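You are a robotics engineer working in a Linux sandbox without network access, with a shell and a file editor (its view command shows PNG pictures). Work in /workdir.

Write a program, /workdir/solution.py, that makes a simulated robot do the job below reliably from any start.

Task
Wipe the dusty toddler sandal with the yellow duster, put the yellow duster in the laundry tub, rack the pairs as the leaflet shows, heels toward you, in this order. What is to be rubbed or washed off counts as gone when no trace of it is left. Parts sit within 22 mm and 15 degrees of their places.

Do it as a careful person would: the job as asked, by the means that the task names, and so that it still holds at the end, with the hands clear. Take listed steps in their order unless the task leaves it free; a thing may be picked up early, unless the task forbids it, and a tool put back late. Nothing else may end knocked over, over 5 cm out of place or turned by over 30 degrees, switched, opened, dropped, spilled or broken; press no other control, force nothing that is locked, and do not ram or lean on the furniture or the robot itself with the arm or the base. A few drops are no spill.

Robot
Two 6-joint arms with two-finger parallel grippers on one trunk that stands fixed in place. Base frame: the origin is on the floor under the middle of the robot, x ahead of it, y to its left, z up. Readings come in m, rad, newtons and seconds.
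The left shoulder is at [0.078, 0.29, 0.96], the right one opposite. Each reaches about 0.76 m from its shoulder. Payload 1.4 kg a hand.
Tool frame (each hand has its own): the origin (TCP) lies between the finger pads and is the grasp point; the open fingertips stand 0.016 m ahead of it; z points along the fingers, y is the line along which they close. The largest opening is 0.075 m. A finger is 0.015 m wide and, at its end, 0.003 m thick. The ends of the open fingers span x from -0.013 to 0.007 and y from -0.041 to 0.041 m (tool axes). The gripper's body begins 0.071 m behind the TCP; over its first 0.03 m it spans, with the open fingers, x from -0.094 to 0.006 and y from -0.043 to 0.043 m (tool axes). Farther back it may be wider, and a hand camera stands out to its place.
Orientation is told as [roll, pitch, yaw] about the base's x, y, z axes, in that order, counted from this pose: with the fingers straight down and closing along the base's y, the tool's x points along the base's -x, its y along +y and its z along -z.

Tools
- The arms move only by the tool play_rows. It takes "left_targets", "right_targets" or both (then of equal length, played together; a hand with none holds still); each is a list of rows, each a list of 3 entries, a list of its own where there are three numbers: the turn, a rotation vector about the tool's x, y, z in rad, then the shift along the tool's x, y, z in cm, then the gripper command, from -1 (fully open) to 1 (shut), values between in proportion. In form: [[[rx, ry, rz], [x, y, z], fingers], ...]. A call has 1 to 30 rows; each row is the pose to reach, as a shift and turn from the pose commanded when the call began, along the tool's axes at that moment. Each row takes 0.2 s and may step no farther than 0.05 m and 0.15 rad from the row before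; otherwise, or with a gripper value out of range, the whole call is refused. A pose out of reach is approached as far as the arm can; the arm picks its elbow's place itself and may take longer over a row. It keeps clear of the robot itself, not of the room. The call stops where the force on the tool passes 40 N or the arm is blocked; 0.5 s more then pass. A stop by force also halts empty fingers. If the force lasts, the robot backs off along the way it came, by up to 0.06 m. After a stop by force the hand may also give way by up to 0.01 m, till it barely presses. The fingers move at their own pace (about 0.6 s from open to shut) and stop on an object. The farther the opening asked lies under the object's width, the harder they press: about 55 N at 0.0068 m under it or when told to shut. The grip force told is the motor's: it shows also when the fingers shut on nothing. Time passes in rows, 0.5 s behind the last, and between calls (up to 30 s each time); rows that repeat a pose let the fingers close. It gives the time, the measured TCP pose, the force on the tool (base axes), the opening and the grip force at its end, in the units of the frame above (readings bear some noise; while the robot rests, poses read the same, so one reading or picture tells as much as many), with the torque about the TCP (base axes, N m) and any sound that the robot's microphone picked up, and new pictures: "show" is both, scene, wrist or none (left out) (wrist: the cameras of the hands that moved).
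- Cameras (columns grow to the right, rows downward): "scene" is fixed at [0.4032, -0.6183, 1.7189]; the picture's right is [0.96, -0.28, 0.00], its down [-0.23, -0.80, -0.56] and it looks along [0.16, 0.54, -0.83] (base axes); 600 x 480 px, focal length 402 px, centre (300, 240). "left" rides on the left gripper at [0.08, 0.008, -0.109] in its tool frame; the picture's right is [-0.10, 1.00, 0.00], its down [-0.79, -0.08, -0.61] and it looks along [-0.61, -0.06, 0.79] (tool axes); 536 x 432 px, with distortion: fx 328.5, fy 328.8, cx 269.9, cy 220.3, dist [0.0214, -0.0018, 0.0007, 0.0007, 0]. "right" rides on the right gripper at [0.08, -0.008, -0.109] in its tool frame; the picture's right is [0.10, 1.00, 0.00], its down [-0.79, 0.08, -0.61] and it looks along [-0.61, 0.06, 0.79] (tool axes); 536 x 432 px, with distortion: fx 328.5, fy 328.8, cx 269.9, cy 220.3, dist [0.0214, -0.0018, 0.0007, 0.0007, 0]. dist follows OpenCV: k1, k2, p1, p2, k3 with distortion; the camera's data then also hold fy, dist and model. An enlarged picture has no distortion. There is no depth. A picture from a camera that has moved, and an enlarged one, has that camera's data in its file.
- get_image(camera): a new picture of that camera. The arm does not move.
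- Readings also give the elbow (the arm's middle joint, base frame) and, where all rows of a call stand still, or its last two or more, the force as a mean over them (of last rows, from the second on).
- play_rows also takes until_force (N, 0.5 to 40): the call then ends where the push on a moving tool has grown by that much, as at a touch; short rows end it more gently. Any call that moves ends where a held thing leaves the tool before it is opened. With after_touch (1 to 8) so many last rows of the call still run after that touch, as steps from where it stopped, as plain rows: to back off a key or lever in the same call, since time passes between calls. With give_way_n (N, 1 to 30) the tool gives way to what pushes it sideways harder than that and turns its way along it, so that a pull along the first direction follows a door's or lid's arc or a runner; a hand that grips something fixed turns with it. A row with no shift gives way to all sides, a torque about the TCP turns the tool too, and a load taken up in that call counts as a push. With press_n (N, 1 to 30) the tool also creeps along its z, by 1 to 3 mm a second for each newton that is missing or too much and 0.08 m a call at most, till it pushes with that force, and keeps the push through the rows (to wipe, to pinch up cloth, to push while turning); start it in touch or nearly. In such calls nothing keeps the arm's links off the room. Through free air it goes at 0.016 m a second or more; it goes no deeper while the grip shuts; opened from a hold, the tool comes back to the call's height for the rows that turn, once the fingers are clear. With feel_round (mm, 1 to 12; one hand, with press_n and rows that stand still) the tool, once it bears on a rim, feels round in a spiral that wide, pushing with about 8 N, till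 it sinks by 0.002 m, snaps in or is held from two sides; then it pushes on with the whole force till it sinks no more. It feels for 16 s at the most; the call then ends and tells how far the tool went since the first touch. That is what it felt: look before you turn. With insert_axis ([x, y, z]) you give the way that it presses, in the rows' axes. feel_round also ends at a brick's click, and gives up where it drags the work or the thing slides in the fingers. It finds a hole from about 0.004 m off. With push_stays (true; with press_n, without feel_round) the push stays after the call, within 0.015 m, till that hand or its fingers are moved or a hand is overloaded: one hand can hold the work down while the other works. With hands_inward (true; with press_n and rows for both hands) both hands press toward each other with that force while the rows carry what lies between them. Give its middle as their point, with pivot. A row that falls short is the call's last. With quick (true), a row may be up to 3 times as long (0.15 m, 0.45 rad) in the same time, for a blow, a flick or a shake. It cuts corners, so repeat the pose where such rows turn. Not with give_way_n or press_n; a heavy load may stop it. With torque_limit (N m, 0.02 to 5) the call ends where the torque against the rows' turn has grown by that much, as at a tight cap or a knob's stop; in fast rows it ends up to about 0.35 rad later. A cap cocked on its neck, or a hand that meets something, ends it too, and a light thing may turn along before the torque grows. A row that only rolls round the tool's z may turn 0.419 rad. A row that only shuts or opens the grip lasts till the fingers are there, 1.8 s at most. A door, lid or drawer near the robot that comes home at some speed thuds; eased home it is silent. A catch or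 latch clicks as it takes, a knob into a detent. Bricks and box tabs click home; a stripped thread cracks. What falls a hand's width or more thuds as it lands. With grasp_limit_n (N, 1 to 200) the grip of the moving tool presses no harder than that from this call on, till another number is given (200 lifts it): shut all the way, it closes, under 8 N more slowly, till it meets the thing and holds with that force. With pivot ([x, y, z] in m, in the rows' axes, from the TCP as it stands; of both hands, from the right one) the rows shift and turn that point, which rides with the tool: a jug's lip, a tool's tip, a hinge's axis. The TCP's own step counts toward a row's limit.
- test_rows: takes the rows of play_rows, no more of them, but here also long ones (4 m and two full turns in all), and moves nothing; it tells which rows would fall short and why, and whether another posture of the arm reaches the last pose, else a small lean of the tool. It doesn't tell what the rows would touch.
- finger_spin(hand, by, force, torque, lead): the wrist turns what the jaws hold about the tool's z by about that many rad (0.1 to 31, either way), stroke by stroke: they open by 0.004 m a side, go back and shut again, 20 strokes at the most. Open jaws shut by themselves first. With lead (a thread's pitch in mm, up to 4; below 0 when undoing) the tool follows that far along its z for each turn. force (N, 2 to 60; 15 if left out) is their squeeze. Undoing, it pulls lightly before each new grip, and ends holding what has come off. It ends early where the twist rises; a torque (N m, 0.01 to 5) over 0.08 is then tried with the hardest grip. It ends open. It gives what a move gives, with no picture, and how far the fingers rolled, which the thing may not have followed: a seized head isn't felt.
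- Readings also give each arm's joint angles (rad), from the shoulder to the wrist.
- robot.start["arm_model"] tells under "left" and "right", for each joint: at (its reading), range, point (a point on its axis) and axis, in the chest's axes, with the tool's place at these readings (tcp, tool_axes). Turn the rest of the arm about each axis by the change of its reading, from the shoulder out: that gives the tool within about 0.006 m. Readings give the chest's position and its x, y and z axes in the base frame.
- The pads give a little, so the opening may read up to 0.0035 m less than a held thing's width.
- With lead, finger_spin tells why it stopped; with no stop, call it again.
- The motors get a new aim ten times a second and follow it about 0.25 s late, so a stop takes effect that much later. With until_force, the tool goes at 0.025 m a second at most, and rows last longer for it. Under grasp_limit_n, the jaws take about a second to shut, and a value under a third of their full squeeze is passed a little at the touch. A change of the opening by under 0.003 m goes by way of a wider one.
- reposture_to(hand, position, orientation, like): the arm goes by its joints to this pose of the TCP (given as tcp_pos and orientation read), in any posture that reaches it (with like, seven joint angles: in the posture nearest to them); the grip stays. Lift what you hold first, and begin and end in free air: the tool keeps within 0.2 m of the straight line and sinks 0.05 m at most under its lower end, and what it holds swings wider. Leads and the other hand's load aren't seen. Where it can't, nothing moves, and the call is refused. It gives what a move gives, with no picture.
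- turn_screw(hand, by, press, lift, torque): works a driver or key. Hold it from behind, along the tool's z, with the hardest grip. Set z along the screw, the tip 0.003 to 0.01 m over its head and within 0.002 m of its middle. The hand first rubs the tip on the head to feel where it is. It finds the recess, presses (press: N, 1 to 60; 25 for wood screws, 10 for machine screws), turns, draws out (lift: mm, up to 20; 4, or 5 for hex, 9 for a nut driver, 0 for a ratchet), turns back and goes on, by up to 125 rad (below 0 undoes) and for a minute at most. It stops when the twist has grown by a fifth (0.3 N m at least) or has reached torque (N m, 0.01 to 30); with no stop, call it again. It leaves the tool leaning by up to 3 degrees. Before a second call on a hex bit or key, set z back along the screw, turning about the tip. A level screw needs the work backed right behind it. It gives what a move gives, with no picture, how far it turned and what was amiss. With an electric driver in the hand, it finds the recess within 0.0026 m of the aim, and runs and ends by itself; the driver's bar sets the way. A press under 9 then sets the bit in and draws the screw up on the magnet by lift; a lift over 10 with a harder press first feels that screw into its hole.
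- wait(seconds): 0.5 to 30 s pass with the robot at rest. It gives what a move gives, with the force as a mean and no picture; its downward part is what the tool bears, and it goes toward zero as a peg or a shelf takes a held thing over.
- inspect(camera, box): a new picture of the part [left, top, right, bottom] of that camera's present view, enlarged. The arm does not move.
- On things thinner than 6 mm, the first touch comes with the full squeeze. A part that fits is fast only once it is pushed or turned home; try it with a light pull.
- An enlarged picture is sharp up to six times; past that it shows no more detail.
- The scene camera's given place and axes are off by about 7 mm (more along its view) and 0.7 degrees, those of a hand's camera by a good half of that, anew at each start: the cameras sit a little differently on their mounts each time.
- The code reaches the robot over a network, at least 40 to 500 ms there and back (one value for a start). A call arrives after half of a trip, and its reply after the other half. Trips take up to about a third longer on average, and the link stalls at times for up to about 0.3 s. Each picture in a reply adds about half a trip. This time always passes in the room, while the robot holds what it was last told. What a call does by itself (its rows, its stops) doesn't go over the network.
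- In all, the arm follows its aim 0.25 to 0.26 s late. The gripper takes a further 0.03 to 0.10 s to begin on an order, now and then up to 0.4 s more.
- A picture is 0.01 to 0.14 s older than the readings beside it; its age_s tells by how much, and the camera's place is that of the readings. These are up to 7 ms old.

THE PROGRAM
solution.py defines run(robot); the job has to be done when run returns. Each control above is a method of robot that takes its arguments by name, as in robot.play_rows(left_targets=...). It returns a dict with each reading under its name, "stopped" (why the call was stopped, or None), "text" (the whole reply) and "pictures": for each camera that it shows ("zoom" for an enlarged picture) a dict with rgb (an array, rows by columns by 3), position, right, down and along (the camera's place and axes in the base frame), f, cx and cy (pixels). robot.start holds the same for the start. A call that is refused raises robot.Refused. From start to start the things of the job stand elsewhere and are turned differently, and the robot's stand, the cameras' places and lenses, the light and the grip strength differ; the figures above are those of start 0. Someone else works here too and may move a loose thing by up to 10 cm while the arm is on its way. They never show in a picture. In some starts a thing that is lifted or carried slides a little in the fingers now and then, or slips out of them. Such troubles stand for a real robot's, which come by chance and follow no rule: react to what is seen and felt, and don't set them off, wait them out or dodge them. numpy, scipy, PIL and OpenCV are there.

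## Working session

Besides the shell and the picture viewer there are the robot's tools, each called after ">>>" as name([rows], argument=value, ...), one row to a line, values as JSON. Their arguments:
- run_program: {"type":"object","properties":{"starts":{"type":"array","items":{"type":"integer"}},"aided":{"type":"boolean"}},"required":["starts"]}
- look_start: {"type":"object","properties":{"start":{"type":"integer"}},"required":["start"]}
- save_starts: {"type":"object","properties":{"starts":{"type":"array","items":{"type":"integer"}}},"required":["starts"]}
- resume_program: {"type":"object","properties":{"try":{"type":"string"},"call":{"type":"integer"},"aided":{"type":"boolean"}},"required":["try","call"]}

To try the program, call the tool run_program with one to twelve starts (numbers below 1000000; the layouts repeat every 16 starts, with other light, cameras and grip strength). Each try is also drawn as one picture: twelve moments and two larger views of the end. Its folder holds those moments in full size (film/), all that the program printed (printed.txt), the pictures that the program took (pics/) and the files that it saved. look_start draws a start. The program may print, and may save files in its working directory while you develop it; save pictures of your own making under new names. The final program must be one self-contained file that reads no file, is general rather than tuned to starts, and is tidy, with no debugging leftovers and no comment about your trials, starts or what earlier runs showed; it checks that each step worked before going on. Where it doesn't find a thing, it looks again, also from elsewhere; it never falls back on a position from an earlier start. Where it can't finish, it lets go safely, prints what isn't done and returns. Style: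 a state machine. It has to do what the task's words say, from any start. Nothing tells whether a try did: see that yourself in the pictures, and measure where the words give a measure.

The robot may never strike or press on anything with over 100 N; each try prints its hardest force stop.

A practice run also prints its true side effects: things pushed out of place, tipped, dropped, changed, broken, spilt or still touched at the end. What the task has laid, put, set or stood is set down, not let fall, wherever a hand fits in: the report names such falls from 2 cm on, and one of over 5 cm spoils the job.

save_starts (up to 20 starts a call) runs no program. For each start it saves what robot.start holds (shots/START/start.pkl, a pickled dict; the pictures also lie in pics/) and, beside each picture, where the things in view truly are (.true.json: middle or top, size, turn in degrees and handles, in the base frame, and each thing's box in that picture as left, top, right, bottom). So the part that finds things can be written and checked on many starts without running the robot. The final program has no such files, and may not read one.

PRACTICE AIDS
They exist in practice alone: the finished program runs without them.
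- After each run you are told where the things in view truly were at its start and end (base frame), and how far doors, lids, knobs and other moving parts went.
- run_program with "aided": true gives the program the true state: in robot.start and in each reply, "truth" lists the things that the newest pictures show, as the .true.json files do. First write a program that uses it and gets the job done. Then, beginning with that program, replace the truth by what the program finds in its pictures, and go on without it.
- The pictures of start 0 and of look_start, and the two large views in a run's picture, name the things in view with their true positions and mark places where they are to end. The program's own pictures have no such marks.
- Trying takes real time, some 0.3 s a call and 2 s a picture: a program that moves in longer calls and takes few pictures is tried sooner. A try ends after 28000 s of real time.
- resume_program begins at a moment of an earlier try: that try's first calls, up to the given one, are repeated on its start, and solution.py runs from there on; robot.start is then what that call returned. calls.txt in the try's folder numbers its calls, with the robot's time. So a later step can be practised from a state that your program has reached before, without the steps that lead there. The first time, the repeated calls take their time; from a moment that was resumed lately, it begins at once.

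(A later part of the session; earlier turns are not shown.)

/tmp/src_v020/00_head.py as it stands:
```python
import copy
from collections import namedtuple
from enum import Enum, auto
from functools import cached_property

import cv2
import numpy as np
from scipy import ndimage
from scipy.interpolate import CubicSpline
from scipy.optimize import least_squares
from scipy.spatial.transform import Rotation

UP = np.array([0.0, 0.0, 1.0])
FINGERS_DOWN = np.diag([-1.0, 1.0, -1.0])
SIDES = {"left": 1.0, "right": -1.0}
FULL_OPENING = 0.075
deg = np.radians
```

```bash
cd /workdir; cat src/00_head.py src/05_things.py src/80_job.py
```

```text
import copy
from collections import namedtuple
from contextlib import suppress
from enum import Enum, auto
from functools import cached_property

import cv2
import numpy as np
from scipy import ndimage
from scipy.interpolate import CubicSpline, make_interp_spline
from scipy.linalg import block_diag
from scipy.spatial import KDTree
from scipy.spatial.transform import Rotation

UP = np.array([0.0, 0.0, 1.0])
FINGERS_DOWN = np.diag([-1.0, 1.0, -1.0])
SIDES = {"left": 1.0, "right": -1.0}
FULL_OPENING = 0.075
deg = np.radians


# ---------------------------------------------------------------- the things of the job

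TABLE = 0.74
RACK_TOP = 0.04
SLAT_PITCH = 0.285 / 8

# A kind of shoe: curves round it from the sole up (see ring), the colours below, between and within them,
# its straps (see arch), its most telling colour, and how high above the sole the fingers take it.
Kind = namedtuple("Kind", "rings bands straps colour grip_height")
KINDS = {
    "clog": Kind(
        [(-67, 70, 22, 22, 26, 24, 0, 0, 0, 0, 4),
         (-71, 71, 24, 25, 28, 26, 11, 12, 12, 13, 15),
         (-70, 66, 23, 24, 27, 26, 21, 20, 22, 27, 31),
         (-71, 46, 21, 23, 25, 24, 25, 25, 27, 37, 43),
         (-68, 24, 21, 23, 22, 20, 25, 26, 25, 33, 49)],
        ["pink", "pink", "pink", "pink", "pink", "lining"], [], "pink", 0.025),
    "sandal": Kind(
        [(-69, 69, 22, 21, 26, 25, 0, 0, 0, 0, 3),
         (-73, 72, 22, 22, 28, 24, 5, 6, 6, 6, 8),
         (-72, 72, 23, 23, 27, 26, 14, 15, 12, 10, 15),
         (-72, 70, 22, 22, 25, 23, 17, 17, 14, 12, 15)],
        ["tan", "tan", "tan", "footbed", "footbed"],
        [((6, 25, 12, 47), (25, 29, 12, 44)), ((33, 28, 13, 37), (50, 26, 13, 33))], "pink", 0.016),
    "trainer": Kind(
        [(-71, 67, 23, 20, 24, 20, 1, 0, 0, 1, 8),
         (-74, 73, 24, 22, 25, 23, 9, 8, 7, 9, 12),
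         (-71, 72, 22, 19, 24, 23, 25, 22, 16, 11, 15),
         (-71, 65, 21, 19, 22, 20, 38, 36, 32, 26, 27),
         (-68, 27, 20, 18, 18, 12, 57, 50, 48, 46, 45),
         (-66, -9, 18, 19, 18, 15, 65, 58, 54, 56, 60),
         (-61, -12, 14, 17, 14, 12, 70, 60, 55, 58, 65)],
        ["white", "white", "white", "blue", "blue", "blue", "blue", "black"], [], "blue", 0.04),
    "slip-on": Kind(
        [(-70, 68, 22, 19, 24, 20, 1, 0, 0, 1, 7),
         (-73, 72, 22, 20, 24, 22, 14, 18, 13, 11, 13),
         (-70, 66, 21, 19, 21, 20, 30, 28, 25, 22, 23),
         (-69, 34, 18, 18, 17, 13, 46, 43, 38, 34, 36),
         (-67, 9, 16, 18, 15, 12, 52, 46, 43, 41, 41),
         (-63, 7, 15, 16, 13, 11, 54, 46, 44, 41, 41)],
        ["white", "black", "red", "red", "red", "red", "black"], [], "red", 0.03),
}

# The leaflet's steps in their order: kind, foot (1 left, -1 right), place to the left of the rack's middle.
LEAFLET = [("clog", 1, 0.255), ("clog", -1, 0.185), ("sandal", 1, 0.108), ("sandal", -1, 0.038),
           ("trainer", 1, -0.038), ("trainer", -1, -0.108), ("slip-on", 1, -0.185), ("slip-on", -1, -0.255)]

# Colours in logarithmic red-green and blue-green contrast and brightness:
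# hue (degrees), saturation, its spread, spread across the hue, brightness, its spread.
COLOURS = {
    "pink": (22, 0.26, 0.09, 0.04, 5.0, 0.5), "lining": (24, 0.32, 0.11, 0.03, 5.0, 0.45),
    "red": (12, 0.47, 0.11, 0.04, 4.3, 0.7), "blue": (121, 0.20, 0.07, 0.03, 4.1, 0.7),
    "footbed": (130, 0.13, 0.06, 0.025, 5.0, 0.4), "white": (-20, 0.03, 0.05, 0.035, 4.9, 0.6),
    "black": (20, 0.03, 0.07, 0.04, 3.3, 0.6), "tan": (-60, 0.33, 0.12, 0.07, 4.3, 0.8),
    "wood": (-27, 0.44, 0.18, 0.05, 4.7, 0.45), "aqua": (154, 0.5, 0.2, 0.06, 4.6, 0.6),
    "yellow": (-82, 2.0, 0.6, 0.12, 4.3, 0.5), "dust": (-65, 0.15, 0.1, 0.025, 5.1, 0.35),
    "table": (0, 0.0, 0.025, 0.028, 4.8, 0.6),
}
HUES = {name: number for number, name in enumerate(COLOURS)}


# ---------------------------------------------------------------- the job

# The looks that tell a pair apart: the slope of each (degrees), and the lead that settles it by then.
FEET_LOOKS = ((100, 0.07), (80, 0.07), (110, 0.0))


class State(Enum):
    SURVEY = auto()
    CHOOSE = auto()
    SEARCH = auto()
    LOOK_AROUND = auto()
    ALIGN = auto()
    TELL_FEET = auto()
    EXAMINE = auto()
    FETCH_DUSTER = auto()
    CHECK_DUST = auto()
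    WIPE = auto()
    HAND_OVER = auto()
    STOW_DUSTER = auto()
    APPROACH = auto()
    PICK = auto()
    PLACE = auto()
    RECOVER = auto()
    GIVE_UP = auto()
    DONE = auto()


class Job:
    """The state machine. Each state is the method of its name, which gives the next state."""

    MOST_STEPS = 400
    MOST_SETBACKS = 35
    MOST_REPEATS = 7
    MOST_WIPES = 10

    def __init__(self, robot):
        self.robot = robot
        self.scene = Scene(robot)
        self.arms = [Arm(robot, side) for side in SIDES]
        self.planner = Planner(self.scene, self.arms)
        self.hands = Hands(self.scene, self.planner, self.arms)
        self.unaligned = list(self.arms)
        self.move, self.dusty = None, None
        self.wipes, self.clean_looks, self.dust_seen = 0, 0, False
        self.stowed, self.reviewed = False, False

    def run(self):
        state, steps, setbacks = State.RECOVER, 0, []
        while state is not State.DONE:
            steps += 1
            repeats = max(map(setbacks.count, setbacks), default=0)
            if steps > self.MOST_STEPS or len(setbacks) > self.MOST_SETBACKS or repeats > self.MOST_REPEATS:
                state = State.GIVE_UP
            try:
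                state = getattr(self, state.name.lower())()
            except (Trouble, self.robot.Refused) as trouble:
                setbacks.append(f"{state.name}: {trouble}")
                print(setbacks[-1])
                state = State.RECOVER
        self.report()

    def report(self):
        undone = ["the sandal is not wiped clean"] * (not self.clean) + ["the duster is not in the tub"] * (not self.stowed)
        undone += [f"the {shoe.name} is not at its place" for shoe in self.scene.shoes if not self.scene.near_goal(shoe)]
        print("Not done: " + "; ".join(undone) if undone else "Done.")

    @property
    def clean(self):
        return self.clean_looks >= (2 if self.dust_seen else 4)

    @property
    def wiped(self):
        return self.clean or self.wipes >= self.MOST_WIPES

    @property
    def duster_arm(self):
        return next((arm for arm in self.arms if arm.holds is self.scene.duster), None)

    @property
    def free_arms(self):
        return [arm for arm in self.arms if not arm.holds]

    def lacking(self):
        """The things that the next step needs and whose places are not known."""
        scene = self.scene
        if self.duster_arm:
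            needed = [scene.tub if self.wiped else scene.sandal]
        else:
            needed = [scene.rack, scene.tub, *scene.shoes] + [scene.duster] * (not self.stowed)
        return [thing for thing in needed if thing.pose is None]

    def recover(self):
        for arm in self.arms:
            if arm.load:
                arm.grip(arm.load)
                arm.load.held = bool(arm.holds)
            if arm.holds:
                arm.shift(max(TABLE + 0.17 - arm.aim[2], 0) * UP, 0.02)
            else:
                arm.opening, arm.load = max(arm.opening, NARROW_OPENING), None
                self.hands.park(arm)
        return State.SURVEY

    def survey(self):
        scene = self.scene
        scene.survey(self.hands.cover())
        self.note_duster()
        return State.CHOOSE

    def note_duster(self):
        scene = self.scene
        if self.duster_arm:
            scene.forget_duster()
        elif self.wiped and scene.duster.pose is not None and scene.tub.pose is not None:
            self.stowed = scene.duster_in_tub(0.06 if self.stowed else 0.01)

    def choose(self):
        scene = self.scene
        if self.move and self.move.shoe.held:
            self.move = self.planner.set_down(self.move.shoe, self.move.grasp)
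            return State.PLACE
        if self.lacking():
            return State.SEARCH
        scene.mark_ground()
        if self.unaligned:
            return State.ALIGN
        if self.duster_arm:
            return State.STOW_DUSTER if self.wiped or askew(scene.sandal.pose) else State.CHECK_DUST
        if not all(shoe.told for shoe in scene.shoes):
            return State.TELL_FEET
        if any(shoe.doubtful for shoe in scene.shoes):
            return State.EXAMINE
        if fallen := [shoe for shoe in scene.shoes if askew(shoe.pose)]:
            self.move = self.planner.free_up(max(fallen, key=lambda shoe: shoe.solid[..., 2].mean()))
            return State.APPROACH
        if not self.stowed:
            return State.FETCH_DUSTER
        for shoe in scene.shoes:
            shoe.passed = scene.racked(shoe)
            if not shoe.passed:
                shoe.reseated += scene.near_goal(shoe)
                self.move, self.reviewed = self.planner.next_move(shoe), False
                return State.APPROACH
        if not self.reviewed:
            for shoe in scene.shoes:
                shoe.doubtful = self.reviewed = True
            return State.EXAMINE
        for arm in self.arms:
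            self.hands.park(arm)
        return State.DONE

    def search(self):
        """Take the arms out of the scene camera's way and search its view; if in vain, first settle what is in doubt."""
        if not all(arm.parked for arm in self.free_arms):
            for arm in self.free_arms:
                self.hands.park(arm)
            self.survey()
        if self.scene.views and all(shoe.misses < 2 for shoe in self.scene.missing()):
            self.scene.search()
        if not self.lacking():
            return State.CHOOSE
        in_doubt = any(shoe.doubtful for shoe in self.scene.shoes)
        return State.EXAMINE if in_doubt and not self.unaligned and not self.duster_arm else State.LOOK_AROUND

    def look_around(self):
        """Search with the hands' cameras, from one side to the other of what the arms can reach."""
        scene = self.scene
        for side, ahead in grid(np.linspace(-0.45, 0.45, 6), [0.5, 0.67]):
            arms = [arm for arm in self.free_arms if abs(side - arm.kin.base[1]) < 0.45]
            if not arms:
                continue
            view = self.hands.look(arms, level([ahead, side, TABLE + 0.03], 0))[0]
            if scene.rack.pose is None:
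                scene.find_rack(view)
            if scene.rack.pose is not None:
                scene.find_shoes([view])
                if scene.tub.pose is None:
                    scene.find_tub([view])
                if scene.duster.pose is None:
                    scene.find_duster([view])
                    self.note_duster()
            if not self.lacking():
                return State.CHOOSE
        raise Trouble("not to be found: " + ", ".join(thing.name for thing in self.lacking()))

    def align(self):
        """Learn where a hand truly is by a look at the shoes before the rack, and see where the rack ends."""
        arm, rack = self.unaligned[-1], self.scene.rack
        self.hands.look([arm], level(spot((-0.17, 0.2 * SIDES[arm.side], 0), rack.pose), 0))
        self.scene.count_slats(self.hands.look([arm], level(spot((-0.06, 0.27 * SIDES[arm.side], 0), rack.pose), 0))[0])
        self.unaligned.remove(arm)
        return State.CHOOSE

    def nearest(self, shoes):
        active = min(self.free_arms, key=lambda arm: arm.parked)
        return min(shoes, key=lambda shoe: np.linalg.norm(shoe.pose[:3] - active.position))

    def tell_feet(self):
        """Tell left shoes from right ones by how they curve, seen from above, and the dusty sandal from its mate."""
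        scene = self.scene
        shoe = min((shoe for shoe in scene.shoes if not shoe.told), key=lambda shoe: (len(shoe.curves), -shoe.pose[1]))
        (slope, clear), before = FEET_LOOKS[min(len(shoe.curves), len(FEET_LOOKS) - 1)], shoe.pose
        view = self.hands.look_at(self.free_arms, shoe, slope=deg(slope), keen=4)
        if apart(shoe.pose, before) > 0.02:
            return State.TELL_FEET
        shoe.curves.append(scene.leftness(view, shoe))
        shoe.dust = np.nansum(scene.dust(view, shoe))
        left, right = scene.pair(shoe)
        lead = sum(left.curves) - sum(right.curves)
        if len(left.curves) == len(right.curves) and abs(lead) >= clear:
            left.told = right.told = True
            if shoe.kind is KINDS["sandal"] and not self.wiped:
                scene.sandal = left if (left.dust > right.dust) == (lead > 0) else right
            if lead < 0:
                left.pose, right.pose = right.pose, left.pose
        return State.SURVEY if all(shoe.told for shoe in scene.shoes) else State.TELL_FEET

    def examine(self):
        """Look at the doubtful shoes from nearby, the nearest first."""
        while doubtful := [shoe for shoe in self.scene.shoes if shoe.doubtful]:
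            self.hands.look_at(self.free_arms, self.nearest(doubtful))
        return State.SURVEY

    def fetch_duster(self):
        arm = self.hands.pinch_duster()
        self.hands.stand_by(arm, self.scene.sandal.pose[:3])
        return State.SURVEY

    def check_dust(self):
        """See where the sandal stands now and what dust is left. It is clean once two looks in a row show none."""
        scene, sandal = self.scene, self.scene.sandal
        self.hands.stand_by(self.duster_arm, sandal.pose[:3])
        scene.cover = self.hands.cover()
        view = scene.close_up(sandal.pose)
        fit = scene.standing_fit(view, sandal)
        sandal.put(fit.pose if merit(fit) > 1.5 else None)
        if sandal.pose is None:
            return State.SURVEY
        dust = scene.dust(view, sandal)
        log('   dust', dust, merit(fit), fit.share, truth_of(self.robot, sandal, sandal.pose))
        self.dusty, self.dust_seen = ~(dust < 0.035), self.dust_seen or (dust > 0.15).any()
        self.clean_looks = 0 if self.dusty.any() else self.clean_looks + 1
        return State.SURVEY if self.wiped else State.WIPE

    def wipe(self):
        holder, sandal = self.duster_arm, self.scene.sandal
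        arm, axes = self.planner.wiping_pose([holder, self.hands.other(holder)], sandal)
        if arm is not holder:
            return State.HAND_OVER
        rear, front = self.dusty | ~self.dusty.any()
        self.wipes += 1
        self.hands.wipe(arm, axes, sandal, -0.062 if rear else -0.045, -0.026 if front else -0.04)
        return State.CHECK_DUST

    def hand_over(self):
        giver = self.duster_arm
        self.hands.hand_over(giver)
        self.hands.park(giver)
        return State.SURVEY

    def stow_duster(self):
        scene = self.scene
        points = placed(grid(span(0.03, 0.01), span(0.03, 0.01), np.arange(0.025, 0.11, 0.015)), scene.tub.pose)
        extra = 400 * ((points - scene.tub.pose[:3])[:, :2] ** 2).sum(1) + 12 * (points[:, 2] - TABLE)
        arm, position, axes = self.planner.fingertip_pose(self.arms, points, extra, scene.obstacles(), "reach into the tub")
        if arm is not self.duster_arm:
            return State.HAND_OVER
        self.hands.lay_duster(arm, position, axes, scene.tub)
        self.hands.park(arm)
        return State.SURVEY

    def approach(self):
        shoe, grasp = self.move.shoe, self.move.grasp
        before = shoe.pose
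        self.hands.look_at([grasp.arm], shoe, slope=deg(115 if grasp.facing else 65))
        return State.SURVEY if apart(shoe.pose, before) > 0.012 else State.PICK

    def pick(self):
        self.hands.pick(self.move.shoe, self.move.grasp)
        return State.PLACE

    def place(self):
        self.hands.place(*self.move[:3])
        return State.EXAMINE

    def give_up(self):
        """Set down what the hands hold and take them away, as far as that can be done."""
        for arm in self.arms:
            with suppress(Trouble, self.robot.Refused):
                if self.move and arm.holds is self.move.shoe:
                    self.hands.place(*self.planner.set_down(self.move.shoe, self.move.grasp)[:3])
            with suppress(Trouble, self.robot.Refused):
                if arm.holds:
                    self.hands.let_go(arm)
                self.hands.park(arm)
        return State.DONE


def run(robot):
    Job(robot).run()
```

```bash
cd /workdir; cat src/40_scene.py
```

```text
# ---------------------------------------------------------------- where the things are

class Trouble(Exception):
    """A step did not go as it should."""


class Thing:
    """A thing's shape and its pose as the scene camera has it; None while that is not known.

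    `last_fit` is how it showed in the last survey. While it is `doubtful`, it needs a close look.
    """

    def __init__(self, name, shape):
        self.name, self.shape, self.held = name, shape, False
        self.put(None)

    def put(self, pose, doubtful=False):
        self.pose, self.doubtful, self.last_fit = pose, doubtful, None

    @property
    def solid(self):
        return placed(self.shape.triangles, self.pose)

    def distance(self, points):
        return self.shape.distance(unplaced(points, self.pose))


class Shoe(Thing):
    """Until it is `told` from its mate by its `curves`, a shoe's pose may be that of the mate.

    It is `set_down` if a hand left it where it is, and `passed` once the job has gone on to the next shoe.
    `misses` counts the close looks in a row that did not find it.
    """

    def __init__(self, kind, foot, place):
        super().__init__(f"{'left' if foot > 0 else 'right'} {kind}", shoe_shape(KINDS[kind], foot))
        self.kind, self.foot, self.place = KINDS[kind], foot, place
        self.told, self.curves, self.dust = False, [], 0.0
        self.set_down, self.passed, self.reseated, self.misses = False, False, 0, 0


def apart(pose, other):
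    """How far two poses are from each other, counting a turn by what it does 5 cm from the middle."""
    return max(np.linalg.norm(pose[:2] - other[:2]), 0.05 * twist_between(pose, other))


def twist_between(pose, other):
    return np.linalg.norm(turn_vector(axes_of(pose) @ axes_of(other).T))


def close(pose, other, shift, twist):
    return np.linalg.norm(pose[:3] - other[:3]) < shift and twist_between(pose, other) < twist


# How far the scene camera may be swayed from its given place.
SCENE_SPREAD = np.diag([0.006] * 3 + [0.008] * 3) ** 2

# The turns in which to look for a shoe: standing, and propped up at one end or side, on its side or upside down.
STANDING = upright(np.arange(0, 360, 15))
FALLEN = np.vstack([deg(grid(np.arange(0, 360, 15), [pitch], [roll])) for pitch, roll in
                    ((-20, 0), (20, 0), (0, -30), (0, 30), (0, -85), (0, 85), (0, 180))])


class Scene:
    """Finds the things of the job in pictures, and keeps track of them."""

    def __init__(self, robot):
        self.robot = robot
        self.camera, self.sway = View(robot.start["pictures"]["scene"]), np.zeros(6)
        self.rack, self.tub = Thing("rack", rack_shape()), Thing("tub", tub_shape())
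        self.leaflet = Thing("leaflet", block_shape(0.1, 0.36, 0.26, "white"))
        self.duster = Thing("duster", block_shape(0.06, 0.06, 0.03, "yellow"))
        self.shoes = [Shoe(*step) for step in LEAFLET]
        self.sandal = None
        self.cloth = np.zeros((0, 3))
        self.ground = np.zeros((0, 2))
        self.cover = np.zeros((0, 4))
        self.views = []

    def known(self, *but):
        """The things with a modelled look whose poses are known."""
        return [t for t in (self.rack, self.tub, *self.shoes) if t.pose is not None and t not in but]

    def obstacles(self, *but):
        return self.known(*but) + [t for t in (self.leaflet, self.duster) if t.pose is not None and t not in but]

    def solids(self, *but):
        return np.vstack([NOTHING] + [thing.solid for thing in self.known(*but)])

    def missing(self):
        return [shoe for shoe in self.shoes if shoe.pose is None and not shoe.held]

    def pair(self, shoe):
        return [mate for mate in self.shoes if mate.kind is shoe.kind]

    def goal(self, shoe, back=0.005):
        """A shoe's pose in the leaflet, taken back a little to keep its toe off the rack's rail."""
        return level(spot((-0.0034 - back, shoe.place, RACK_TOP), self.rack.pose), self.rack.pose[3])

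    def near_goal(self, shoe):
        return shoe.pose is not None and close(shoe.pose, self.goal(shoe, 0.0), 0.018, deg(12))

    def racked(self, shoe):
        """Whether a shoe has been set down well at its place, or stands well enough to be left alone by now."""
        return self.near_goal(shoe) and (shoe.passed or shoe.reseated >= 2
                                         or shoe.set_down and close(shoe.pose, self.goal(shoe, 0.004), 0.011, deg(7)))

    def floor(self, points):
        """The height of what bears a thing at these places: the rack, the tub or the table."""
        height = np.full(points.shape[:-1], TABLE)
        for thing, half, top in ((self.rack, (0.086, 0.3), RACK_TOP), (self.tub, (0.09, 0.083), 0.004)):
            if thing.pose is not None:
                height[(np.abs(unplaced(points, thing.pose)[..., :2]) < half).all(-1)] += top
        return height

    def on_table(self, points):
        """Which of the points lie among the places where things have stood, and so surely over the table."""
        sides = np.roll(self.ground, -1, 0) - self.ground
        arms = points[..., None, :2] - self.ground
        return (sides[:, 0] * arms[..., 1] - sides[:, 1] * arms[..., 0] >= 0).all(-1)

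    def places(self, xs, ys):
        """A grid of places given in the rack's axes, each at the height of what lies there."""
        places = placed(grid(xs, ys, [0.0]), self.rack.pose)
        places[:, 2] = self.floor(places)
        return places.reshape(len(xs), len(ys), 3)

    def vacant(self, points, margin, *but):
        free = np.ones(len(points), bool)
        for shoe in self.known(self.rack, self.tub, *but):
            free &= shoe.distance(points) > margin
        return free

    def zoom(self, points):
        """An enlarged picture of the part of the scene that holds these points, without what the arms cover."""
        at, full = self.camera.swayed(self.sway).project(points)[0], self.camera.size
        size = np.ceil(full * np.clip((np.ptp(at, axis=0) / full).max(), 1 / 7, 1)).astype(int)
        corner = np.clip((at.min(0) + at.max(0) - size) / 2, 0, full - size).astype(int)
        reply = self.robot.inspect(camera="scene", box=[*corner.tolist(), *(corner + size).tolist()])
        view = View(reply["pictures"]["zoom"]).swayed(self.sway)
        view.hide(balls=self.cover)
        return view

    def close_up(self, pose):
        return self.zoom(pose[:3] + grid([-0.09, 0.09], [-0.09, 0.09], [0.0, 0.05]))

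    def best_view(self, pose):
        return min(self.views, key=lambda view: np.abs(view.project(pose[:3] + 0.02 * UP)[0] / view.size - 0.5).max())

    def survey(self, cover):
        """Look at the whole table past the balls that cover the arms; note the things that look changed."""
        self.cover = cover
        if self.rack.pose is None or self.rack.doubtful:
            self.survey_rack()
        if self.rack.pose is None:
            return
        self.views = [self.zoom(placed(grid([-0.3, 0.08], [-0.06 * end, 0.6 * end], [0.0, 0.07]), self.rack.pose))
                      for end in (1, -1)]
        if (clearance(self.camera.eye, self.cloth, cover) > 0).all():
            self.find_duster(self.views)
        for thing in self.known():
            fit = refine(self.best_view(thing.pose), thing.shape, thing.pose, self.solids(thing))
            if fit.share > (0.25 if thing is self.rack else 0.5):
                before = thing.last_fit or fit
                thing.doubtful |= merit(fit) < merit(before) - 0.5 or merit(fit) > 1.3 and apart(fit.pose, before.pose) > 0.012
                thing.last_fit = fit
        if self.tub.pose is None or self.tub.doubtful:
            self.find_tub(self.views)

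    def match_rack(self, view):
        """The sway of a camera and the fit of the rack that agree best. Its slats repeat, so each pitch is tried anew."""
        shape, others, tries = self.rack.shape, self.solids(self.rack), [(np.zeros(6), Fit())]
        xs, ys = np.arange(0.4, 0.95, 0.012), span(0.36, 0.012)
        places = near_colour(view, "wood", grid(xs, ys, [TABLE]).reshape(len(xs), -1, 3), 0.1)
        for rough in search(view, shape, places, upright(span(20, 4)), others, 1):
            for pitch in span(0.024, 0.006):
                sway = np.r_[0, 0, 0, pitch * view.axes[:, 0]]
                camera = view.swayed(sway)
                middle = camera.onto(view.project(rough[:3] + RACK_TOP * UP)[0], TABLE + RACK_TOP)
                places = grid(middle[0] + span(0.012, 0.004), middle[1] + span(0.06, 0.003), [TABLE])
                for pose in search(camera, shape, places, rough[3:] + upright(span(3, 1.5)), others, 2, 0.02):
                    found, _, fits = adjust(view, [shape], [pose], [0.03], SCENE_SPREAD, sway, others)
                    tries.append((found, fits[0]))
        return max(tries, key=lambda pair: merit(pair[1]))

    def survey_rack(self):
        """Find the rack with the scene camera, and correct that camera's place by it. A known rack has to have moved."""
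        rack, self.rack.doubtful = self.rack, False
        rough = self.match_rack(View(self.robot.get_image(camera="scene")["pictures"]["scene"]).swayed(self.sway))[1]
        if rough.pose is not None:
            view = self.zoom(placed(grid([-0.12, 0.12], [-0.37, 0.37], [0.0, 0.06]), rough.pose))
            sway, fit = self.match_rack(view)
            unmoved = 0.0 if rack.pose is None else merit(refine(view, rack.shape, rack.pose, self.solids(rack), 0.003))
            if merit(fit) > max(1.0, unmoved + 0.25):
                self.sway = self.sway + sway
                self.put_rack(fit.pose)

    def find_rack(self, view):
        fit = self.match_rack(view)[1]
        if merit(fit) > 1.5 and fit.share > 0.4:
            self.put_rack(fit.pose)

    def count_slats(self, view):
        """Shift the rack by a slat if a close view of its end shows that it ends elsewhere."""
        poses = [level(spot((0, slats * SLAT_PITCH, 0), self.rack.pose), self.rack.pose[3]) for slats in (0, -1, 1)]
        merits = [merit(Pattern(view, self.rack.shape, pose, self.solids(self.rack)).rate(view, pose)) for pose in poses]
        self.put_rack(poses[np.argmax(np.add(merits, [0.08, 0, 0]))])

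    def put_rack(self, pose):
        self.rack.put(pose)
        self.leaflet.put(level(spot((0.225, 0, 0), pose), pose[3]))

    def find_duster(self, views):
        """The duster is the largest yellow patch; `cloth` holds points of it."""
        patches = []
        for view in views:
            labels, count = ndimage.label(view.yellow)
            for label in np.flatnonzero(np.bincount(labels.ravel())[1:] > 80) + 1:
                pixels = np.argwhere(labels == label)[::3, ::-1].astype(float)
                height = np.median(self.floor(view.onto(pixels, TABLE + 0.03))) + 0.013
                points = view.onto(pixels, height)
                if np.linalg.norm(points.mean(0) - self.rack.pose[:3]) < 0.75:
                    patches.append((len(points) / view.scale(points.mean(0)) ** 2, points))
        self.cloth = max(patches, key=lambda patch: patch[0], default=(0, np.zeros((0, 3))))[1]
        self.duster.pose = level(self.cloth.mean(0) - 0.013 * UP, 0.0) if len(self.cloth) else None

    def forget_duster(self):
        self.find_duster([])

    def confirm_duster(self):
        """Make sure that what shows of the duster past the arms lies where the duster was."""
        before = self.cloth
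        self.find_duster([self.zoom(before.mean(0) + grid([-0.2, 0.2], [-0.2, 0.2], [0.0]))])
        if (KDTree(before).query(self.cloth)[0] > 0.02).sum() > 0.25 * len(self.cloth):
            raise Trouble("the duster has moved")

    def find_tub(self, views):
        fits = []
        for view in views:
            places = near_colour(view, "aqua", self.places(span(0.3, 0.01), span(0.7, 0.01)), 0.07)
            starts = search(view, self.tub.shape, places[places[:, 2] == TABLE], upright(np.arange(-80, 91, 10)), count=4)
            fits += [refine(view, self.tub.shape, pose, self.solids(self.tub)) for pose in starts]
        fit = max((fit for fit in fits if fit.share > 0.3 and merit(fit) > 1.3), key=merit, default=None)
        self.tub.put(fit.pose if fit else self.tub.pose)

    def find_shoes(self, views):
        """Search for the missing shoes, taking the clearest first. Gives those that were found.

        Only a shoe that has been seen from nearby before is also looked for as a fallen one.
        """
        missing = self.missing()
        for shoe in missing:
            if all(mate in missing for mate in self.pair(shoe)):
                shoe.told, shoe.curves = False, []
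        places = self.places(np.arange(-0.34, 0.2, 0.007), span(0.68, 0.007))
        for turns in (STANDING, STANDING, FALLEN):
            fits = []
            for shoe in self.missing():
                if shoe.foot < 0 and self.pair(shoe)[0] in self.missing() or turns is FALLEN and not shoe.curves:
                    continue
                for view in views:
                    near = near_colour(view, shoe.kind.colour, places, 0.035)
                    starts = search(view, shoe.shape, near[self.vacant(near, 0.012)], turns, self.solids())
                    fits += [(refine(view, shoe.shape, pose, self.solids()), shoe.kind) for pose in starts]
            for fit, kind in sorted(fits, key=lambda pair: -merit(pair[0]) - 0.3 * pair[0].share):
                shoe = next((shoe for shoe in self.missing() if shoe.kind is kind), None)
                spine = placed(grid(span(0.05, 0.025), [0], [0.02]), fit.pose)
                if shoe and merit(fit) > 1.25 and fit.share > 0.35 and self.vacant(spine, 0.008).all():
                    shoe.put(fit.pose, doubtful=True)
        return [shoe for shoe in missing if shoe.pose is not None]

    def search(self):
        """Find the missing shoes in the latest views of the scene camera, and fit each in a close-up."""
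        for shoe in self.find_shoes(self.views):
            if not askew(shoe.pose):
                shoe.pose = self.standing_fit(self.close_up(shoe.pose), shoe).pose

    def standing_fit(self, view, shoe):
        """The best fit of a shoe that stands level within a few centimetres of its pose, however it is turned."""
        places, others = shoe.pose[:3] + grid(span(0.03, 0.005), span(0.03, 0.005), [0]), self.solids(shoe)
        places[:, 2] = self.floor(places)
        starts = [self.stood_up(shoe.pose), *search(view, shoe.shape, places, STANDING + [shoe.pose[3], 0, 0], others, 4, 0.012)]
        return max((refine(view, shoe.shape, start, others) for start in starts), key=lambda fit: self.credit(shoe, fit))

    def stood_up(self, pose):
        return level(np.r_[pose[:2], self.floor(pose[None, :3])], pose[3])

    def fallen_fits(self, view, shoe):
        """Fits of a shoe that may lie in any way near its pose, each slid along the line of sight until it rests."""
        places = grid(shoe.pose[0] + span(0.049, 0.007), shoe.pose[1] + span(0.049, 0.007), [TABLE, TABLE + RACK_TOP])
        places, others = places[places[:, 2] < self.floor(places) + 0.01], self.solids(shoe)
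        for start in [shoe.pose + [0, 0, 0, 0, 0.001, 0], *search(view, shoe.shape, places, FALLEN, others, 12, 0.012)]:
            pose = refine(view, shoe.shape, start, others).pose
            for give in (0.02, 0.003):
                gaps, ray = self.gaps(shoe, pose), pose[:3] - view.eye
                drop = np.clip(gaps[gaps > -0.025].min(initial=0.02), -0.02, 0.02)
                fit = refine(view, shoe.shape, pose - np.r_[ray * drop / ray[2], 0, 0, 0], others, give)
                pose = fit.pose
            yield fit

    def gaps(self, shoe, pose):
        """How high the points of a shoe at this pose are above what bears it."""
        points = placed(shoe.shape.points * [0.95, 0.9, 1], pose)
        return points[:, 2] - self.floor(points)

    def credit(self, shoe, fit):
        """The merit of a shoe's fit, less for what of it would lie within the furniture or the other shoes."""
        within = ~self.vacant(placed(shoe.shape.points * [0.85, 0.7, 0.8], fit.pose), 0.001, shoe)
        return merit(fit) - 2 * np.mean(self.gaps(shoe, fit.pose) < -0.01) - 2 * within.mean()

    def locate(self, view, shoe):
        """The fit of a shoe near its pose in a close view: standing, unless it clearly does not."""
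        def tread(fit):
            return view.lined(placed(grid(np.arange(-0.05, 0.005, 0.001), span(0.012, 0.001), [0.01]), fit.pose)) - 0.3

        def score(fit):
            return self.credit(shoe, fit) + (tread(fit) if abs(quarters(fit.pose[5])) == 2 else 0.0)

        standing = self.standing_fit(view, shoe)
        if score(standing) > 2.1 and tread(standing) < 0 and not askew(shoe.pose):
            return standing
        fallen = max(self.fallen_fits(view, shoe), key=score)
        standing = max(standing, refine(view, shoe.shape, self.stood_up(fallen.pose), self.solids(shoe)), key=score)
        lead = 0.5 if shoe.passed or axes_of(fallen.pose)[2, 2] > np.cos(deg(12)) else 0.2
        return fallen if fallen.share > 0.65 and score(fallen) > score(standing) + lead else standing

    def mark_ground(self):
        feet = [placed(thing.shape.points * 0.9, thing.pose)[:, :2] for thing in self.known()]
        self.ground = cv2.convexHull(np.vstack(feet + [self.ground]).astype(np.float32))[:, 0]

    def dust(self, view, sandal):
        """How much yellower than the bare footbed its rear and its front half are; nan where they do not show."""
        def blueness(station, half_length, half_width):
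            points = placed(grid(station + span(half_length, 0.001), span(half_width, 0.001), [0.0155]), sandal.pose)
            seen = view.shows(points) & ~covered(view, points, self.solids())
            at = view.project(points[seen])[0].round().astype(int)
            return np.mean(view.tones[at[:, 1], at[:, 0], :2] @ [-1, 1]) if seen.mean() > 0.4 else np.nan

        bare = np.fmax(blueness(-0.068, 0.002, 0.006), blueness(0.0, 0.003, 0.012))
        return bare - np.array([blueness(-0.05, 0.01, 0.014), blueness(-0.024, 0.009, 0.014)])

    def duster_in_tub(self, margin):
        inside = np.abs(unplaced(self.cloth, self.tub.pose)[:, :2]) < np.array([0.097, 0.09]) + margin
        return inside.all(1).mean() > 0.8

    def confirm(self, thing, cover):
        """Make sure that a thing is still where it was, if enough of it shows past the arms."""
        self.cover = cover
        fit = refine(self.close_up(thing.pose), thing.shape, thing.pose, self.solids(thing))
        if fit.share > 0.3 and (merit(fit) < 1.1 or apart(fit.pose, thing.pose) > 0.015):
            thing.doubtful = True
            raise Trouble(f"the {thing.name} has moved")

    def leftness(self, view, shoe):
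        """How much better a shoe's edges fit a left shoe's shape than a right one's."""
        nudges = grid(span(0.002, 0.001), span(0.003, 0.0005), span(0.004, 0.004), span(0.05, 0.01))
        poses = np.c_[placed(nudges[:, :3], shoe.pose), shoe.pose[3:] + nudges[:, 3:] * [1, 0, 0]]
        left, right = (Pattern(view, mate.shape, shoe.pose, self.solids(shoe)) for mate in self.pair(shoe))
        if not (left.usable and right.usable):
            return 0.0
        left, right = (seen.match(view, lambda points: placed(points, poses), 0.0007)[1].max() for seen in (left, right))
        return left - right

    def sight(self, arm, subject=None, just_seen=False):
        """Look through a hand's camera. Corrects the arm's place by the things in view, and fits the subject.

        A subject that has just been seen better stays where it is, unless the picture clearly says otherwise.
        Gives the corrected view and the fits of the things.
        """
        view = arm.photograph()
        things = [t for t in self.known(subject) if view.shows(placed(t.shape.middles, t.pose)).mean() > 0.1]
        things += [subject] if subject else []
        shapes, poses = [t.shape for t in things], [t.pose for t in things]
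        gives = [0.0005 if t is self.rack else 0.01 if t is subject else 0.003 for t in things]
        sway = best_sway(view, shapes, poses, gives, arm.spread)
        if subject:
            camera = view.swayed(sway)
            fit = (self.standing_fit if just_seen else self.locate)(camera, subject)
            if just_seen:
                kept = refine(camera, subject.shape, subject.pose, self.solids(subject), give=0.001)
                if merit(fit) < merit(kept) + min(0.45, 40 * apart(fit.pose, subject.pose)):
                    fit, gives[-1] = kept, 0.001
            poses[-1] = fit.pose
        sway, spread, fits = adjust(view, shapes, poses, gives, arm.spread, sway, reaches=(5, 4, 3, 2, 2, 1.5))
        arm.learn(sway, spread)
        return view.swayed(sway), dict(zip(things, fits))
```

```bash
cd /workdir; cat src/70_skills.py; cat dev/dbg.py
```

```text
# ---------------------------------------------------------------- handling things

CLOTH_HEIGHT = TABLE + 0.22
NO_BALLS = np.zeros((0, 4))


def way_out(axes):
    """The steepest direction in the plane between the fingers."""
    way = UP - axes[2, 1] * axes[:, 1]
    return way / np.linalg.norm(way)


class Hands:
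    """What the hands do with shoes and cloth. Each skill raises Trouble where it sees or feels that it failed."""

    def __init__(self, scene, planner, arms):
        self.scene, self.planner, self.arms = scene, planner, arms

    def other(self, arm):
        return self.arms[self.arms[0] is arm]

    def cover(self):
        return np.vstack([arm.balls(arm.now) for arm in self.arms])

    def travel(self, arm, position, axes, lowest=0.0, load=NO_BALLS, step=0.04):
        """Take the tool to a pose, or to above it: straight up, then across at the lowest height that clears all.

        Gives the place that it was taken to.
        """
        balls = np.vstack([hand_balls(max(arm.width, arm.opening)), load])
        for height in np.arange(max(lowest, TABLE + 0.04), TABLE + 0.33, 0.01):
            ends = [arm.posture(np.r_[point[:2], max(point[2], height)], turned)
                    for point, turned in (arm.pose(arm.wanted), (position, axes))]
            postures = arm.kin.limited(np.linspace(*ends, 41))
            positions, turns = arm.pose(postures)
            if room(balls, positions - 0.008 * UP, turns, self.scene.obstacles()).min() >= WANTED_ROOM:
                break
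        else:
            raise Trouble(f"the {arm.side} hand has no free way")
        if height > arm.aim[2] + 0.005:
            arm.move(positions[0], 0.02, turns[0])
        arm.follow(postures, step)
        return positions[-1]

    def park(self, arm):
        if not arm.parked and not arm.holds:
            self.travel(arm, *arm.pose(arm.rest), step=0.045)

    def look(self, arms, pose, subject=None, slope=deg(65), keen=0.5):
        """Bring a hand's camera over a pose and look; see Planner.viewpoint and Scene.sight."""
        arm, position, axes = self.planner.viewpoint(arms, pose, slope, keen)
        self.park(self.other(arm))
        arm.opening = FULL_OPENING
        self.travel(arm, position, axes)
        return self.scene.sight(arm, subject)

    def look_at(self, arms, shoe, **how):
        """Bring a shoe's pose up to date by a close look. Gives the view."""
        view, fits = self.look(arms, shoe.pose, shoe, **how)
        found = self.scene.credit(shoe, fits[shoe]) > 1.3
        shoe.put(fits[shoe].pose if found else None)
        shoe.misses = 0 if found else shoe.misses + 1
        if not found:
            raise Trouble(f"the {shoe.name} is not where it was")
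        return view

    def touch_down(self, arm, height, press):
        """Lower the tool until it is held up by `press` metres, or is well below the height where that should happen.

        Gives its lag in free air.
        """
        free = arm.lag
        while arm.lag < free + press and arm.position[2] > height - 0.012:
            arm.shift(-0.008 * UP, 0.005)
        return free

    def pick(self, shoe, grasp):
        arm = grasp.arm
        position, axes = tool_poses(grasp, shoe.pose)
        lowest = self.scene.floor(position[None]) + 0.03
        spare = room(hand_balls(grasp.opening), position[None], axes[None], self.scene.obstacles(shoe), lowest)[0]
        opening = arm.opening = np.clip(grasp.opening + spare - 0.007, grasp.opening, FULL_OPENING)
        self.travel(arm, position, axes, shoe.solid[..., 2].max() + 0.025)
        fit, shoe.doubtful = self.scene.sight(arm, shoe, just_seen=True)[1][shoe], True
        if merit(fit) < 1.1 or apart(fit.pose, shoe.pose) > 0.012:
            raise Trouble(f"the {shoe.name} has moved")
        shoe.pose = fit.pose
        position, axes = tool_poses(grasp, shoe.pose)
        way = way_out(axes)
        above = position + way * (arm.position[2] - position[2]) / way[2]
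        arm.move(above, 0.01, axes)
        arm.settle(above, axes)
        arm.shift(position + 0.006 * way - above, 0.012)
        if arm.position[2] > position[2] + 0.024 or np.linalg.norm(arm.settle(position, axes)) > 0.011:
            raise Trouble(f"the fingers did not get round the {shoe.name}")
        arm.grip(shoe)
        if not grasp.opening - 0.034 < arm.width < grasp.opening - 0.005:
            arm.release(opening)
            raise Trouble(f"the fingers did not close properly on the {shoe.name}")
        shoe.put(None)
        shoe.held, shoe.set_down, shoe.passed = True, False, False

    def place(self, shoe, grasp, target):
        """Carry a held shoe to a pose and set it down. If it comes down early on the rack, try clear of the rail."""
        arm, on_rack = grasp.arm, self.scene.floor(target[None, :3])[0] > TABLE
        position, axes = tool_poses(grasp, target)
        outline = (placed(shoe.shape.points[::2], target) - position) @ axes
        above = self.travel(arm, position, axes, position[2] + 0.03, np.c_[outline, np.zeros(len(outline))], 0.03)
        arm.settle(above, axes)
        arm.shift(position + 0.024 * UP - above, 0.015)
        if arm.position[2] > position[2] + 0.045 and on_rack:
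            raise Trouble(f"the {shoe.name} met something on its way down")
        arm.settle(np.r_[position[:2], arm.position[2]], axes, tries=1)
        free = self.touch_down(arm, position[2], 0.008)
        if arm.position[2] > position[2] + 0.009 and on_rack:
            arm.shift((arm.lag - free + 0.012) * UP, 0.008)
            arm.shift(-0.008 * axes_of(target)[:, 0], 0.005)
            free = self.touch_down(arm, position[2], 0.008)
            if arm.position[2] > position[2] + 0.016:
                raise Trouble(f"the {shoe.name} does not come down on the rack")
        if not arm.holds:
            raise Trouble(f"the {shoe.name} has left the fingers")
        arm.shift(max(arm.lag - free - 0.006, 0) * UP, 0.005)
        arm.release(max(grasp.opening, arm.width + 0.016))
        shoe.put(target, doubtful=True)
        shoe.held, shoe.set_down = False, True
        arm.shift((shoe.solid[..., 2].max() + 0.03 - position[2]) * way_out(axes), 0.015)

    def pinch_duster(self):
        """Press the open fingers on the duster, shut them and lift it. Gives the arm that holds it."""
        scene, middle = self.scene, self.scene.cloth.mean(0)
        points = scene.cloth[::max(1, len(scene.cloth) // 50)]
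        points = np.vstack([np.c_[points[:, :2], scene.floor(points) + rise] for rise in (0, 0.025, 0.05)])
        extra = 400 * ((points - middle + [0.012, 0, 0])[:, :2] ** 2).sum(1) + 80 * (points[:, 2] - scene.floor(points))
        arm, position, axes = self.planner.fingertip_pose(self.arms, points, extra, scene.obstacles(scene.duster), "take the duster")
        self.park(self.other(arm))
        arm.opening = NARROW_OPENING
        self.travel(arm, position, axes, position[2] + 0.06)
        scene.confirm_duster()
        arm.move(position + 0.025 * UP, 0.015)
        arm.settle(position + 0.025 * UP, axes, 0.004, 1)
        self.touch_down(arm, position[2], 0.01)
        arm.grip(scene.duster)
        scene.forget_duster()
        arm.shift(0.08 * UP, 0.015)
        if not arm.holds:
            raise Trouble("the fingers did not get hold of the duster")
        return arm

    def wipe(self, arm, axes, sandal, back, front):
        """Rub the duster to and fro between two stations of the sandal's footbed, its tail laid behind the heel."""
        def tool(station, height):
            return spot((station, 0, height), sandal.pose) - axes @ FINGERTIP

        start = tool((back + front) / 2, 0.045)
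        self.travel(arm, tool(-0.12, 0.2), axes, CLOTH_HEIGHT, step=0.03)
        arm.move(tool(-0.12, 0.045), 0.025)
        arm.move(start, 0.025)
        arm.settle(start, axes)
        free = self.touch_down(arm, tool(0, 0.022)[2], 0.008)
        along, across = about(2, sandal.pose[3]).T[:2]
        lags = {back: -0.014, front: -0.003}
        for end in [back, front] * 5 + [back]:
            drift = (tool(end, 0) - arm.position) @ across * across + (arm.lag - free - 0.015) * UP
            arm.shift(((tool(end, 0) - arm.aim) @ along + lags[end]) * along + (0.4 * drift).clip(-0.003, 0.003), 0.015)
            miss = tool(end, 0) - arm.position
            lags[end] = np.clip(lags[end] + 0.6 * miss @ along, -0.035, 0.008)
            log('   stroke', end, mm([miss @ along, miss @ across, arm.position[2] - tool(0, 0.02)[2], arm.position[2] - arm.aim[2]]), mm([lags[end]]))
            if arm.position[2] < tool(0, 0.011)[2]:
                break
        arm.move(arm.position + 0.03 * UP, 0.015)
        arm.move(tool(-0.08, 0.2), 0.025)

    def stand_by(self, arm, point):
        """Hold the duster over the table, where the arm does not hide this point from the scene camera."""
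        positions = self.scene.places(span(0.2, 0.05), span(0.5, 0.05)).reshape(-1, 3)
        positions = positions[self.scene.on_table(positions)] * [1, 1, 0] + CLOTH_HEIGHT * UP
        outward = positions - arm.kin.base
        axes = attitude(np.arctan2(outward[:, 1], outward[:, 0]), deg(35))
        costs = strain(arm, positions, axes, 0.01) + 0.3 * np.linalg.norm(positions - arm.position, axis=1)
        for number in np.flatnonzero(np.isfinite(costs)):
            balls = np.vstack([arm.balls(arm.posture(positions[number], axes[number])), np.r_[positions[number] - 0.07 * UP, 0.07]])
            costs[number] += 20 * max(0.08 - clearance(self.scene.camera.eye, point[None], balls)[0], 0)
        best = cheapest(costs, "hold the duster aside")
        self.travel(arm, positions[best], axes[best], step=0.03)

    def hand_over(self, giver):
        """Pass the hanging duster to the other hand, above the table."""
        taker, side = self.other(giver), SIDES[giver.side]
        meeting = np.array([self.scene.rack.pose[0] - 0.14, 0.0, CLOTH_HEIGHT + 0.04])
        giving, taking = attitude(-side * deg(50), deg(60)), attitude(side * deg(50), deg(85))
        self.travel(giver, meeting - giving @ FINGERTIP, giving, step=0.03)
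        giver.settle(meeting - giving @ FINGERTIP, giving, 0.004, 1)
        position = meeting - 0.045 * UP + 0.005 * taking[:, 2]
        taker.opening = FULL_OPENING
        self.travel(taker, position - 0.09 * taking[:, 2], taking)
        taker.settle(position - 0.09 * taking[:, 2], taking, 0.004, 1)
        taker.shift(0.09 * taking[:, 2], 0.02)
        taker.settle(position, taking, 0.004, 1)
        taker.grip(self.scene.duster)
        if not taker.holds:
            taker.release(FULL_OPENING)
            taker.shift(-0.1 * taking[:, 2], 0.02)
            raise Trouble("the other hand did not get hold of the duster")
        giver.release(0.05)
        giver.shift(-0.1 * giving[:, 2], 0.025)

    def lay_duster(self, arm, position, axes, into=None):
        """Lower the duster until the tool is at this pose, and let go."""
        self.travel(arm, position, axes, CLOTH_HEIGHT, step=0.03)
        if into:
            self.scene.confirm(into, self.cover())
        arm.move(position + 0.06 * UP, 0.015, axes)
        arm.settle(position + 0.06 * UP, axes, 0.005, 1)
        arm.shift(-0.06 * UP, 0.008)
        arm.release(NARROW_OPENING)
        arm.move(position + 0.1 * UP - 0.03 * axes[:, 2] * [1, 1, 0], 0.02)

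    def let_go(self, arm):
        """Lower what a hand holds until it rests on whatever is below, and leave it there."""
        self.touch_down(arm, self.scene.floor(arm.position[None])[0] + 0.03, 0.012)
        arm.release(max(NARROW_OPENING, arm.width + 0.016))
        arm.shift(0.08 * UP, 0.015)




# ======== development only
import pickle, time, traceback
np.set_printoptions(precision=4, suppress=True, linewidth=200)
LOG=open('log.txt','w')
def log(*a): LOG.write(' '.join(str(x) for x in a)+'\n'); LOG.flush()
def mm(v): return (np.asarray(v)*1000).round().astype(int).tolist()
class Rec:
    def __init__(s,robot): s.r=robot; s.start=robot.start; s.Refused=robot.Refused; s.n=0; s.calls=[]; s.truth=robot.start.get('truth'); s.t=0
    def __getattr__(s,name):
        def f(**k):
            r=getattr(s.r,name)(**k); s.n+=1; s.t=r.get('time_s',s.t)
            s.calls.append((s.n,name,{a:b for a,b in k.items() if 'targets' not in a},{a:b for a,b in r.items() if a not in('pictures',)}))
            if r.get('truth'): s.truth=r['truth']
            if r.get('stopped'): log('   STOP',s.n,r['stopped'])
            snd=[l for l in r.get('text','').split('\n') if 'sound' in l or 'heard' in l]
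            if snd: log('   SOUND',s.n,snd)
            return r
        return f
def kname(shoe): return shoe.name.split()[1]
def tpose(t): return np.array([t['centre'][0],t['centre'][1],t['centre'][2]-t['size'][2]/2,np.radians(t["yaw"]+90),0,0])
def truth_of(R,shoe,p):
    T=[t for t in (R.truth or []) if kname(shoe) in t['name'] and 'centre' in t and 'size' in t]
    if not T: return '-'
    t=min(T,key=lambda t:np.linalg.norm(np.array(t['centre'][:2])-p[:2])); q=tpose(t)
    return f"true{mm(q[:3])} {np.degrees(wrap(q[3])):.0f} tilt{t['tilt']} d{mm(p[:2]-q[:2])} {np.degrees(wrap(p[3]-q[3])):.0f}"
SNAP=[]
def snap(job,tag):
    SNAP.append(dict(n=job.robot.n,tag=tag,poses={t.name:None if t.pose is None else t.pose.copy() for t in [job.scene.rack,job.scene.tub,job.scene.duster,job.scene.leaflet]+job.scene.shoes},
        arms={a.side:dict(faults=a.faults.copy(),doubt=a.doubt.copy(),mount=a.mount,wanted=a.wanted.copy(),ordered=a.ordered.copy(),opening=a.opening) for a in job.arms},ground=job.scene.ground,sway=getattr(job.scene,'sway',None),
        flags={k:v for k,v in job.__dict__.items() if isinstance(v,(int,bool,float))}))
def wrap_method(cls,name,after=None,before=None):
    f=getattr(cls,name)
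    def g(self,*a,**k):
        b=before(self,*a,**k) if before else None
        r=f(self,*a,**k)
        if after: after(self,r,b,*a,**k)
        return r
    setattr(cls,name,g)
JOB=[]
for st in State:
    if hasattr(Job,st.name.lower()):
        def before(job,st=st):
            m=job.move; extra=''
            if st.name=='APPROACH': extra=f"{m.shoe.name} {m.grasp.arm.side} tilt{np.degrees(m.grasp.tilt):.0f} st{m.grasp.point[0]} roll{np.degrees(m.grasp.roll):.0f} f{m.grasp.facing:.0f} -> {mm(m.target[:3])} {np.degrees(m.target[3]):.0f} cost{m.cost:.2f}"
            log(f"{job.robot.n} t{job.robot.t:.0f} {st.name}",extra); snap(job,st.name)
        wrap_method(Job,st.name.lower(),before=before)
def after_sight(sc,r,b,arm,subject=None,**k):
    fits=r[1]
    log(f"   sight#{sc.robot.n} {arm.side} q{mm(arm.faults[[0,3,4,5]])} w{mm(arm.faults[6:9])} inn{mm(arm.inn)}",' '.join(f"{t.name[0]}{t.name.split()[-1][:2]}:{merit(f):.1f}/{f.share:.1f}" for t,f in fits.items()))
    if subject: log(f"     {subject.name} moved{mm(fits[subject].pose[:2]-b[:2])} {np.degrees(wrap(fits[subject].pose[3]-b[3])):.0f} {np.degrees(fits[subject].pose[4:]).round() if askew(fits[subject].pose) else str()}",truth_of(sc.robot,subject,fits[subject].pose))
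def before_sight(sc,arm,subject=None,**k):
    snap(JOB[0],('sight',arm.side,subject.name if subject else None)); return subject.pose.copy() if subject else None
wrap_method(Scene,'sight',after_sight,before_sight)
wrap_method(Arm,'learn',lambda a,r,b,sway,sp:setattr(a,'inn',sway))
def after_survey(sc,r,b,cover):
    lost=[f"{t.name} {merit(f):.1f}/{f.share:.1f}->{merit(t.last_fit):.1f}/{t.last_fit.share:.1f} {1000*apart(f.pose,t.last_fit.pose):.0f}" for t,d,f in b if t.doubtful and not d]
    if lost: log('   doubt',lost)
wrap_method(Scene,'survey',after_survey,lambda sc,cover:[(t,t.doubtful,t.last_fit) for t in sc.known()])
def after_search(sc,r,b):
    for s in b: log('   found',s.name,None if s.pose is None else truth_of(sc.robot,s,s.pose))
wrap_method(Scene,'search',after_search,lambda sc:sc.missing())
def after_left(sc,r,b,view,shoe):
    e=unplaced(view.eye,shoe.pose); log(f"     leftness {shoe.name} y{shoe.pose[1]:.2f} {100*r:.1f} side{e[1]*1000:.0f} el{np.degrees(np.arctan2(e[2],-e[0])):.0f}",sc.dust(view,shoe) if 'sandal' in shoe.name else '')
wrap_method(Scene,'leftness',after_left)
wrap_method(Job,'tell_feet',lambda j,r,b:r is State.SURVEY and log("   TOLD",[(l.pose[1]>r.pose[1])==(kname(l)=='sandal') for l,r in zip(j.scene.shoes[::2],j.scene.shoes[1::2]) if l.pose is not None and r.pose is not None],j.scene.sandal and j.scene.sandal.name))
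def cheat(job,*a):
    if CHEAT:
        for l,r in zip(job.scene.shoes[::2],job.scene.shoes[1::2]):
            if (l.pose[1]>r.pose[1])!=(kname(l)=='sandal'): (l.pose,l.doubtful),(r.pose,r.doubtful)=(r.pose,r.doubtful),(l.pose,l.doubtful); l.last_fit=r.last_fit=None
def before_choose(job):
    if not job.lacking() and not hasattr(job,'cheated'): job.cheated=True; cheat(job)
wrap_method(Job,'choose',before=before_choose)
wrap_method(Arm,'settle',lambda a,r,b,p,*k,**kk:VERBOSE and log(f"   settle {a.side} {mm(b)}->{mm(a.position-p)} calls..{a.robot.n}"),lambda a,p,*k,**kk:a.position-p)
wrap_method(Arm,'grip',lambda a,r,b,o:log(f"   grip#{a.robot.n} {a.side} {o.name} w{a.width:.4f} at{mm(a.position)}"))
wrap_method(Arm,'release',lambda a,r,b,o:log(f"   release#{a.robot.n} {a.side} w{b[0]:.4f} at{mm(b[1])} moved{mm(a.position-b[1])}"),lambda a,o:(a.width,a.position))
wrap_method(Hands,'touch_down',lambda h,r,b,a,z,*k:log(f"   touch {1000*(a.position[2]-z):.0f} free{1000*r:.0f} lag{mm(a.position-a.aim)} calls..{a.robot.n}"))
CHEAT=False; VERBOSE=True
_print=print
def print(*a): _print(*a); log('!!',*a)
def run(robot):
    R=Rec(robot); t0=time.time(); c0=time.process_time()
    try:
        job=Job(R); JOB.append(job); setup(job); job.run()
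    except Exception: _print(traceback.format_exc()[-900:]); log(traceback.format_exc())
    finally:
        log(f'end calls {R.n} sim {R.t:.0f} real {time.time()-t0:.0f} cpu {time.process_time()-c0:.0f} rss {__import__("resource").getrusage(0).ru_maxrss//1024}'); pickle.dump((R.calls,SNAP),open('rec.pkl','wb'))
def setup(job): pass
```

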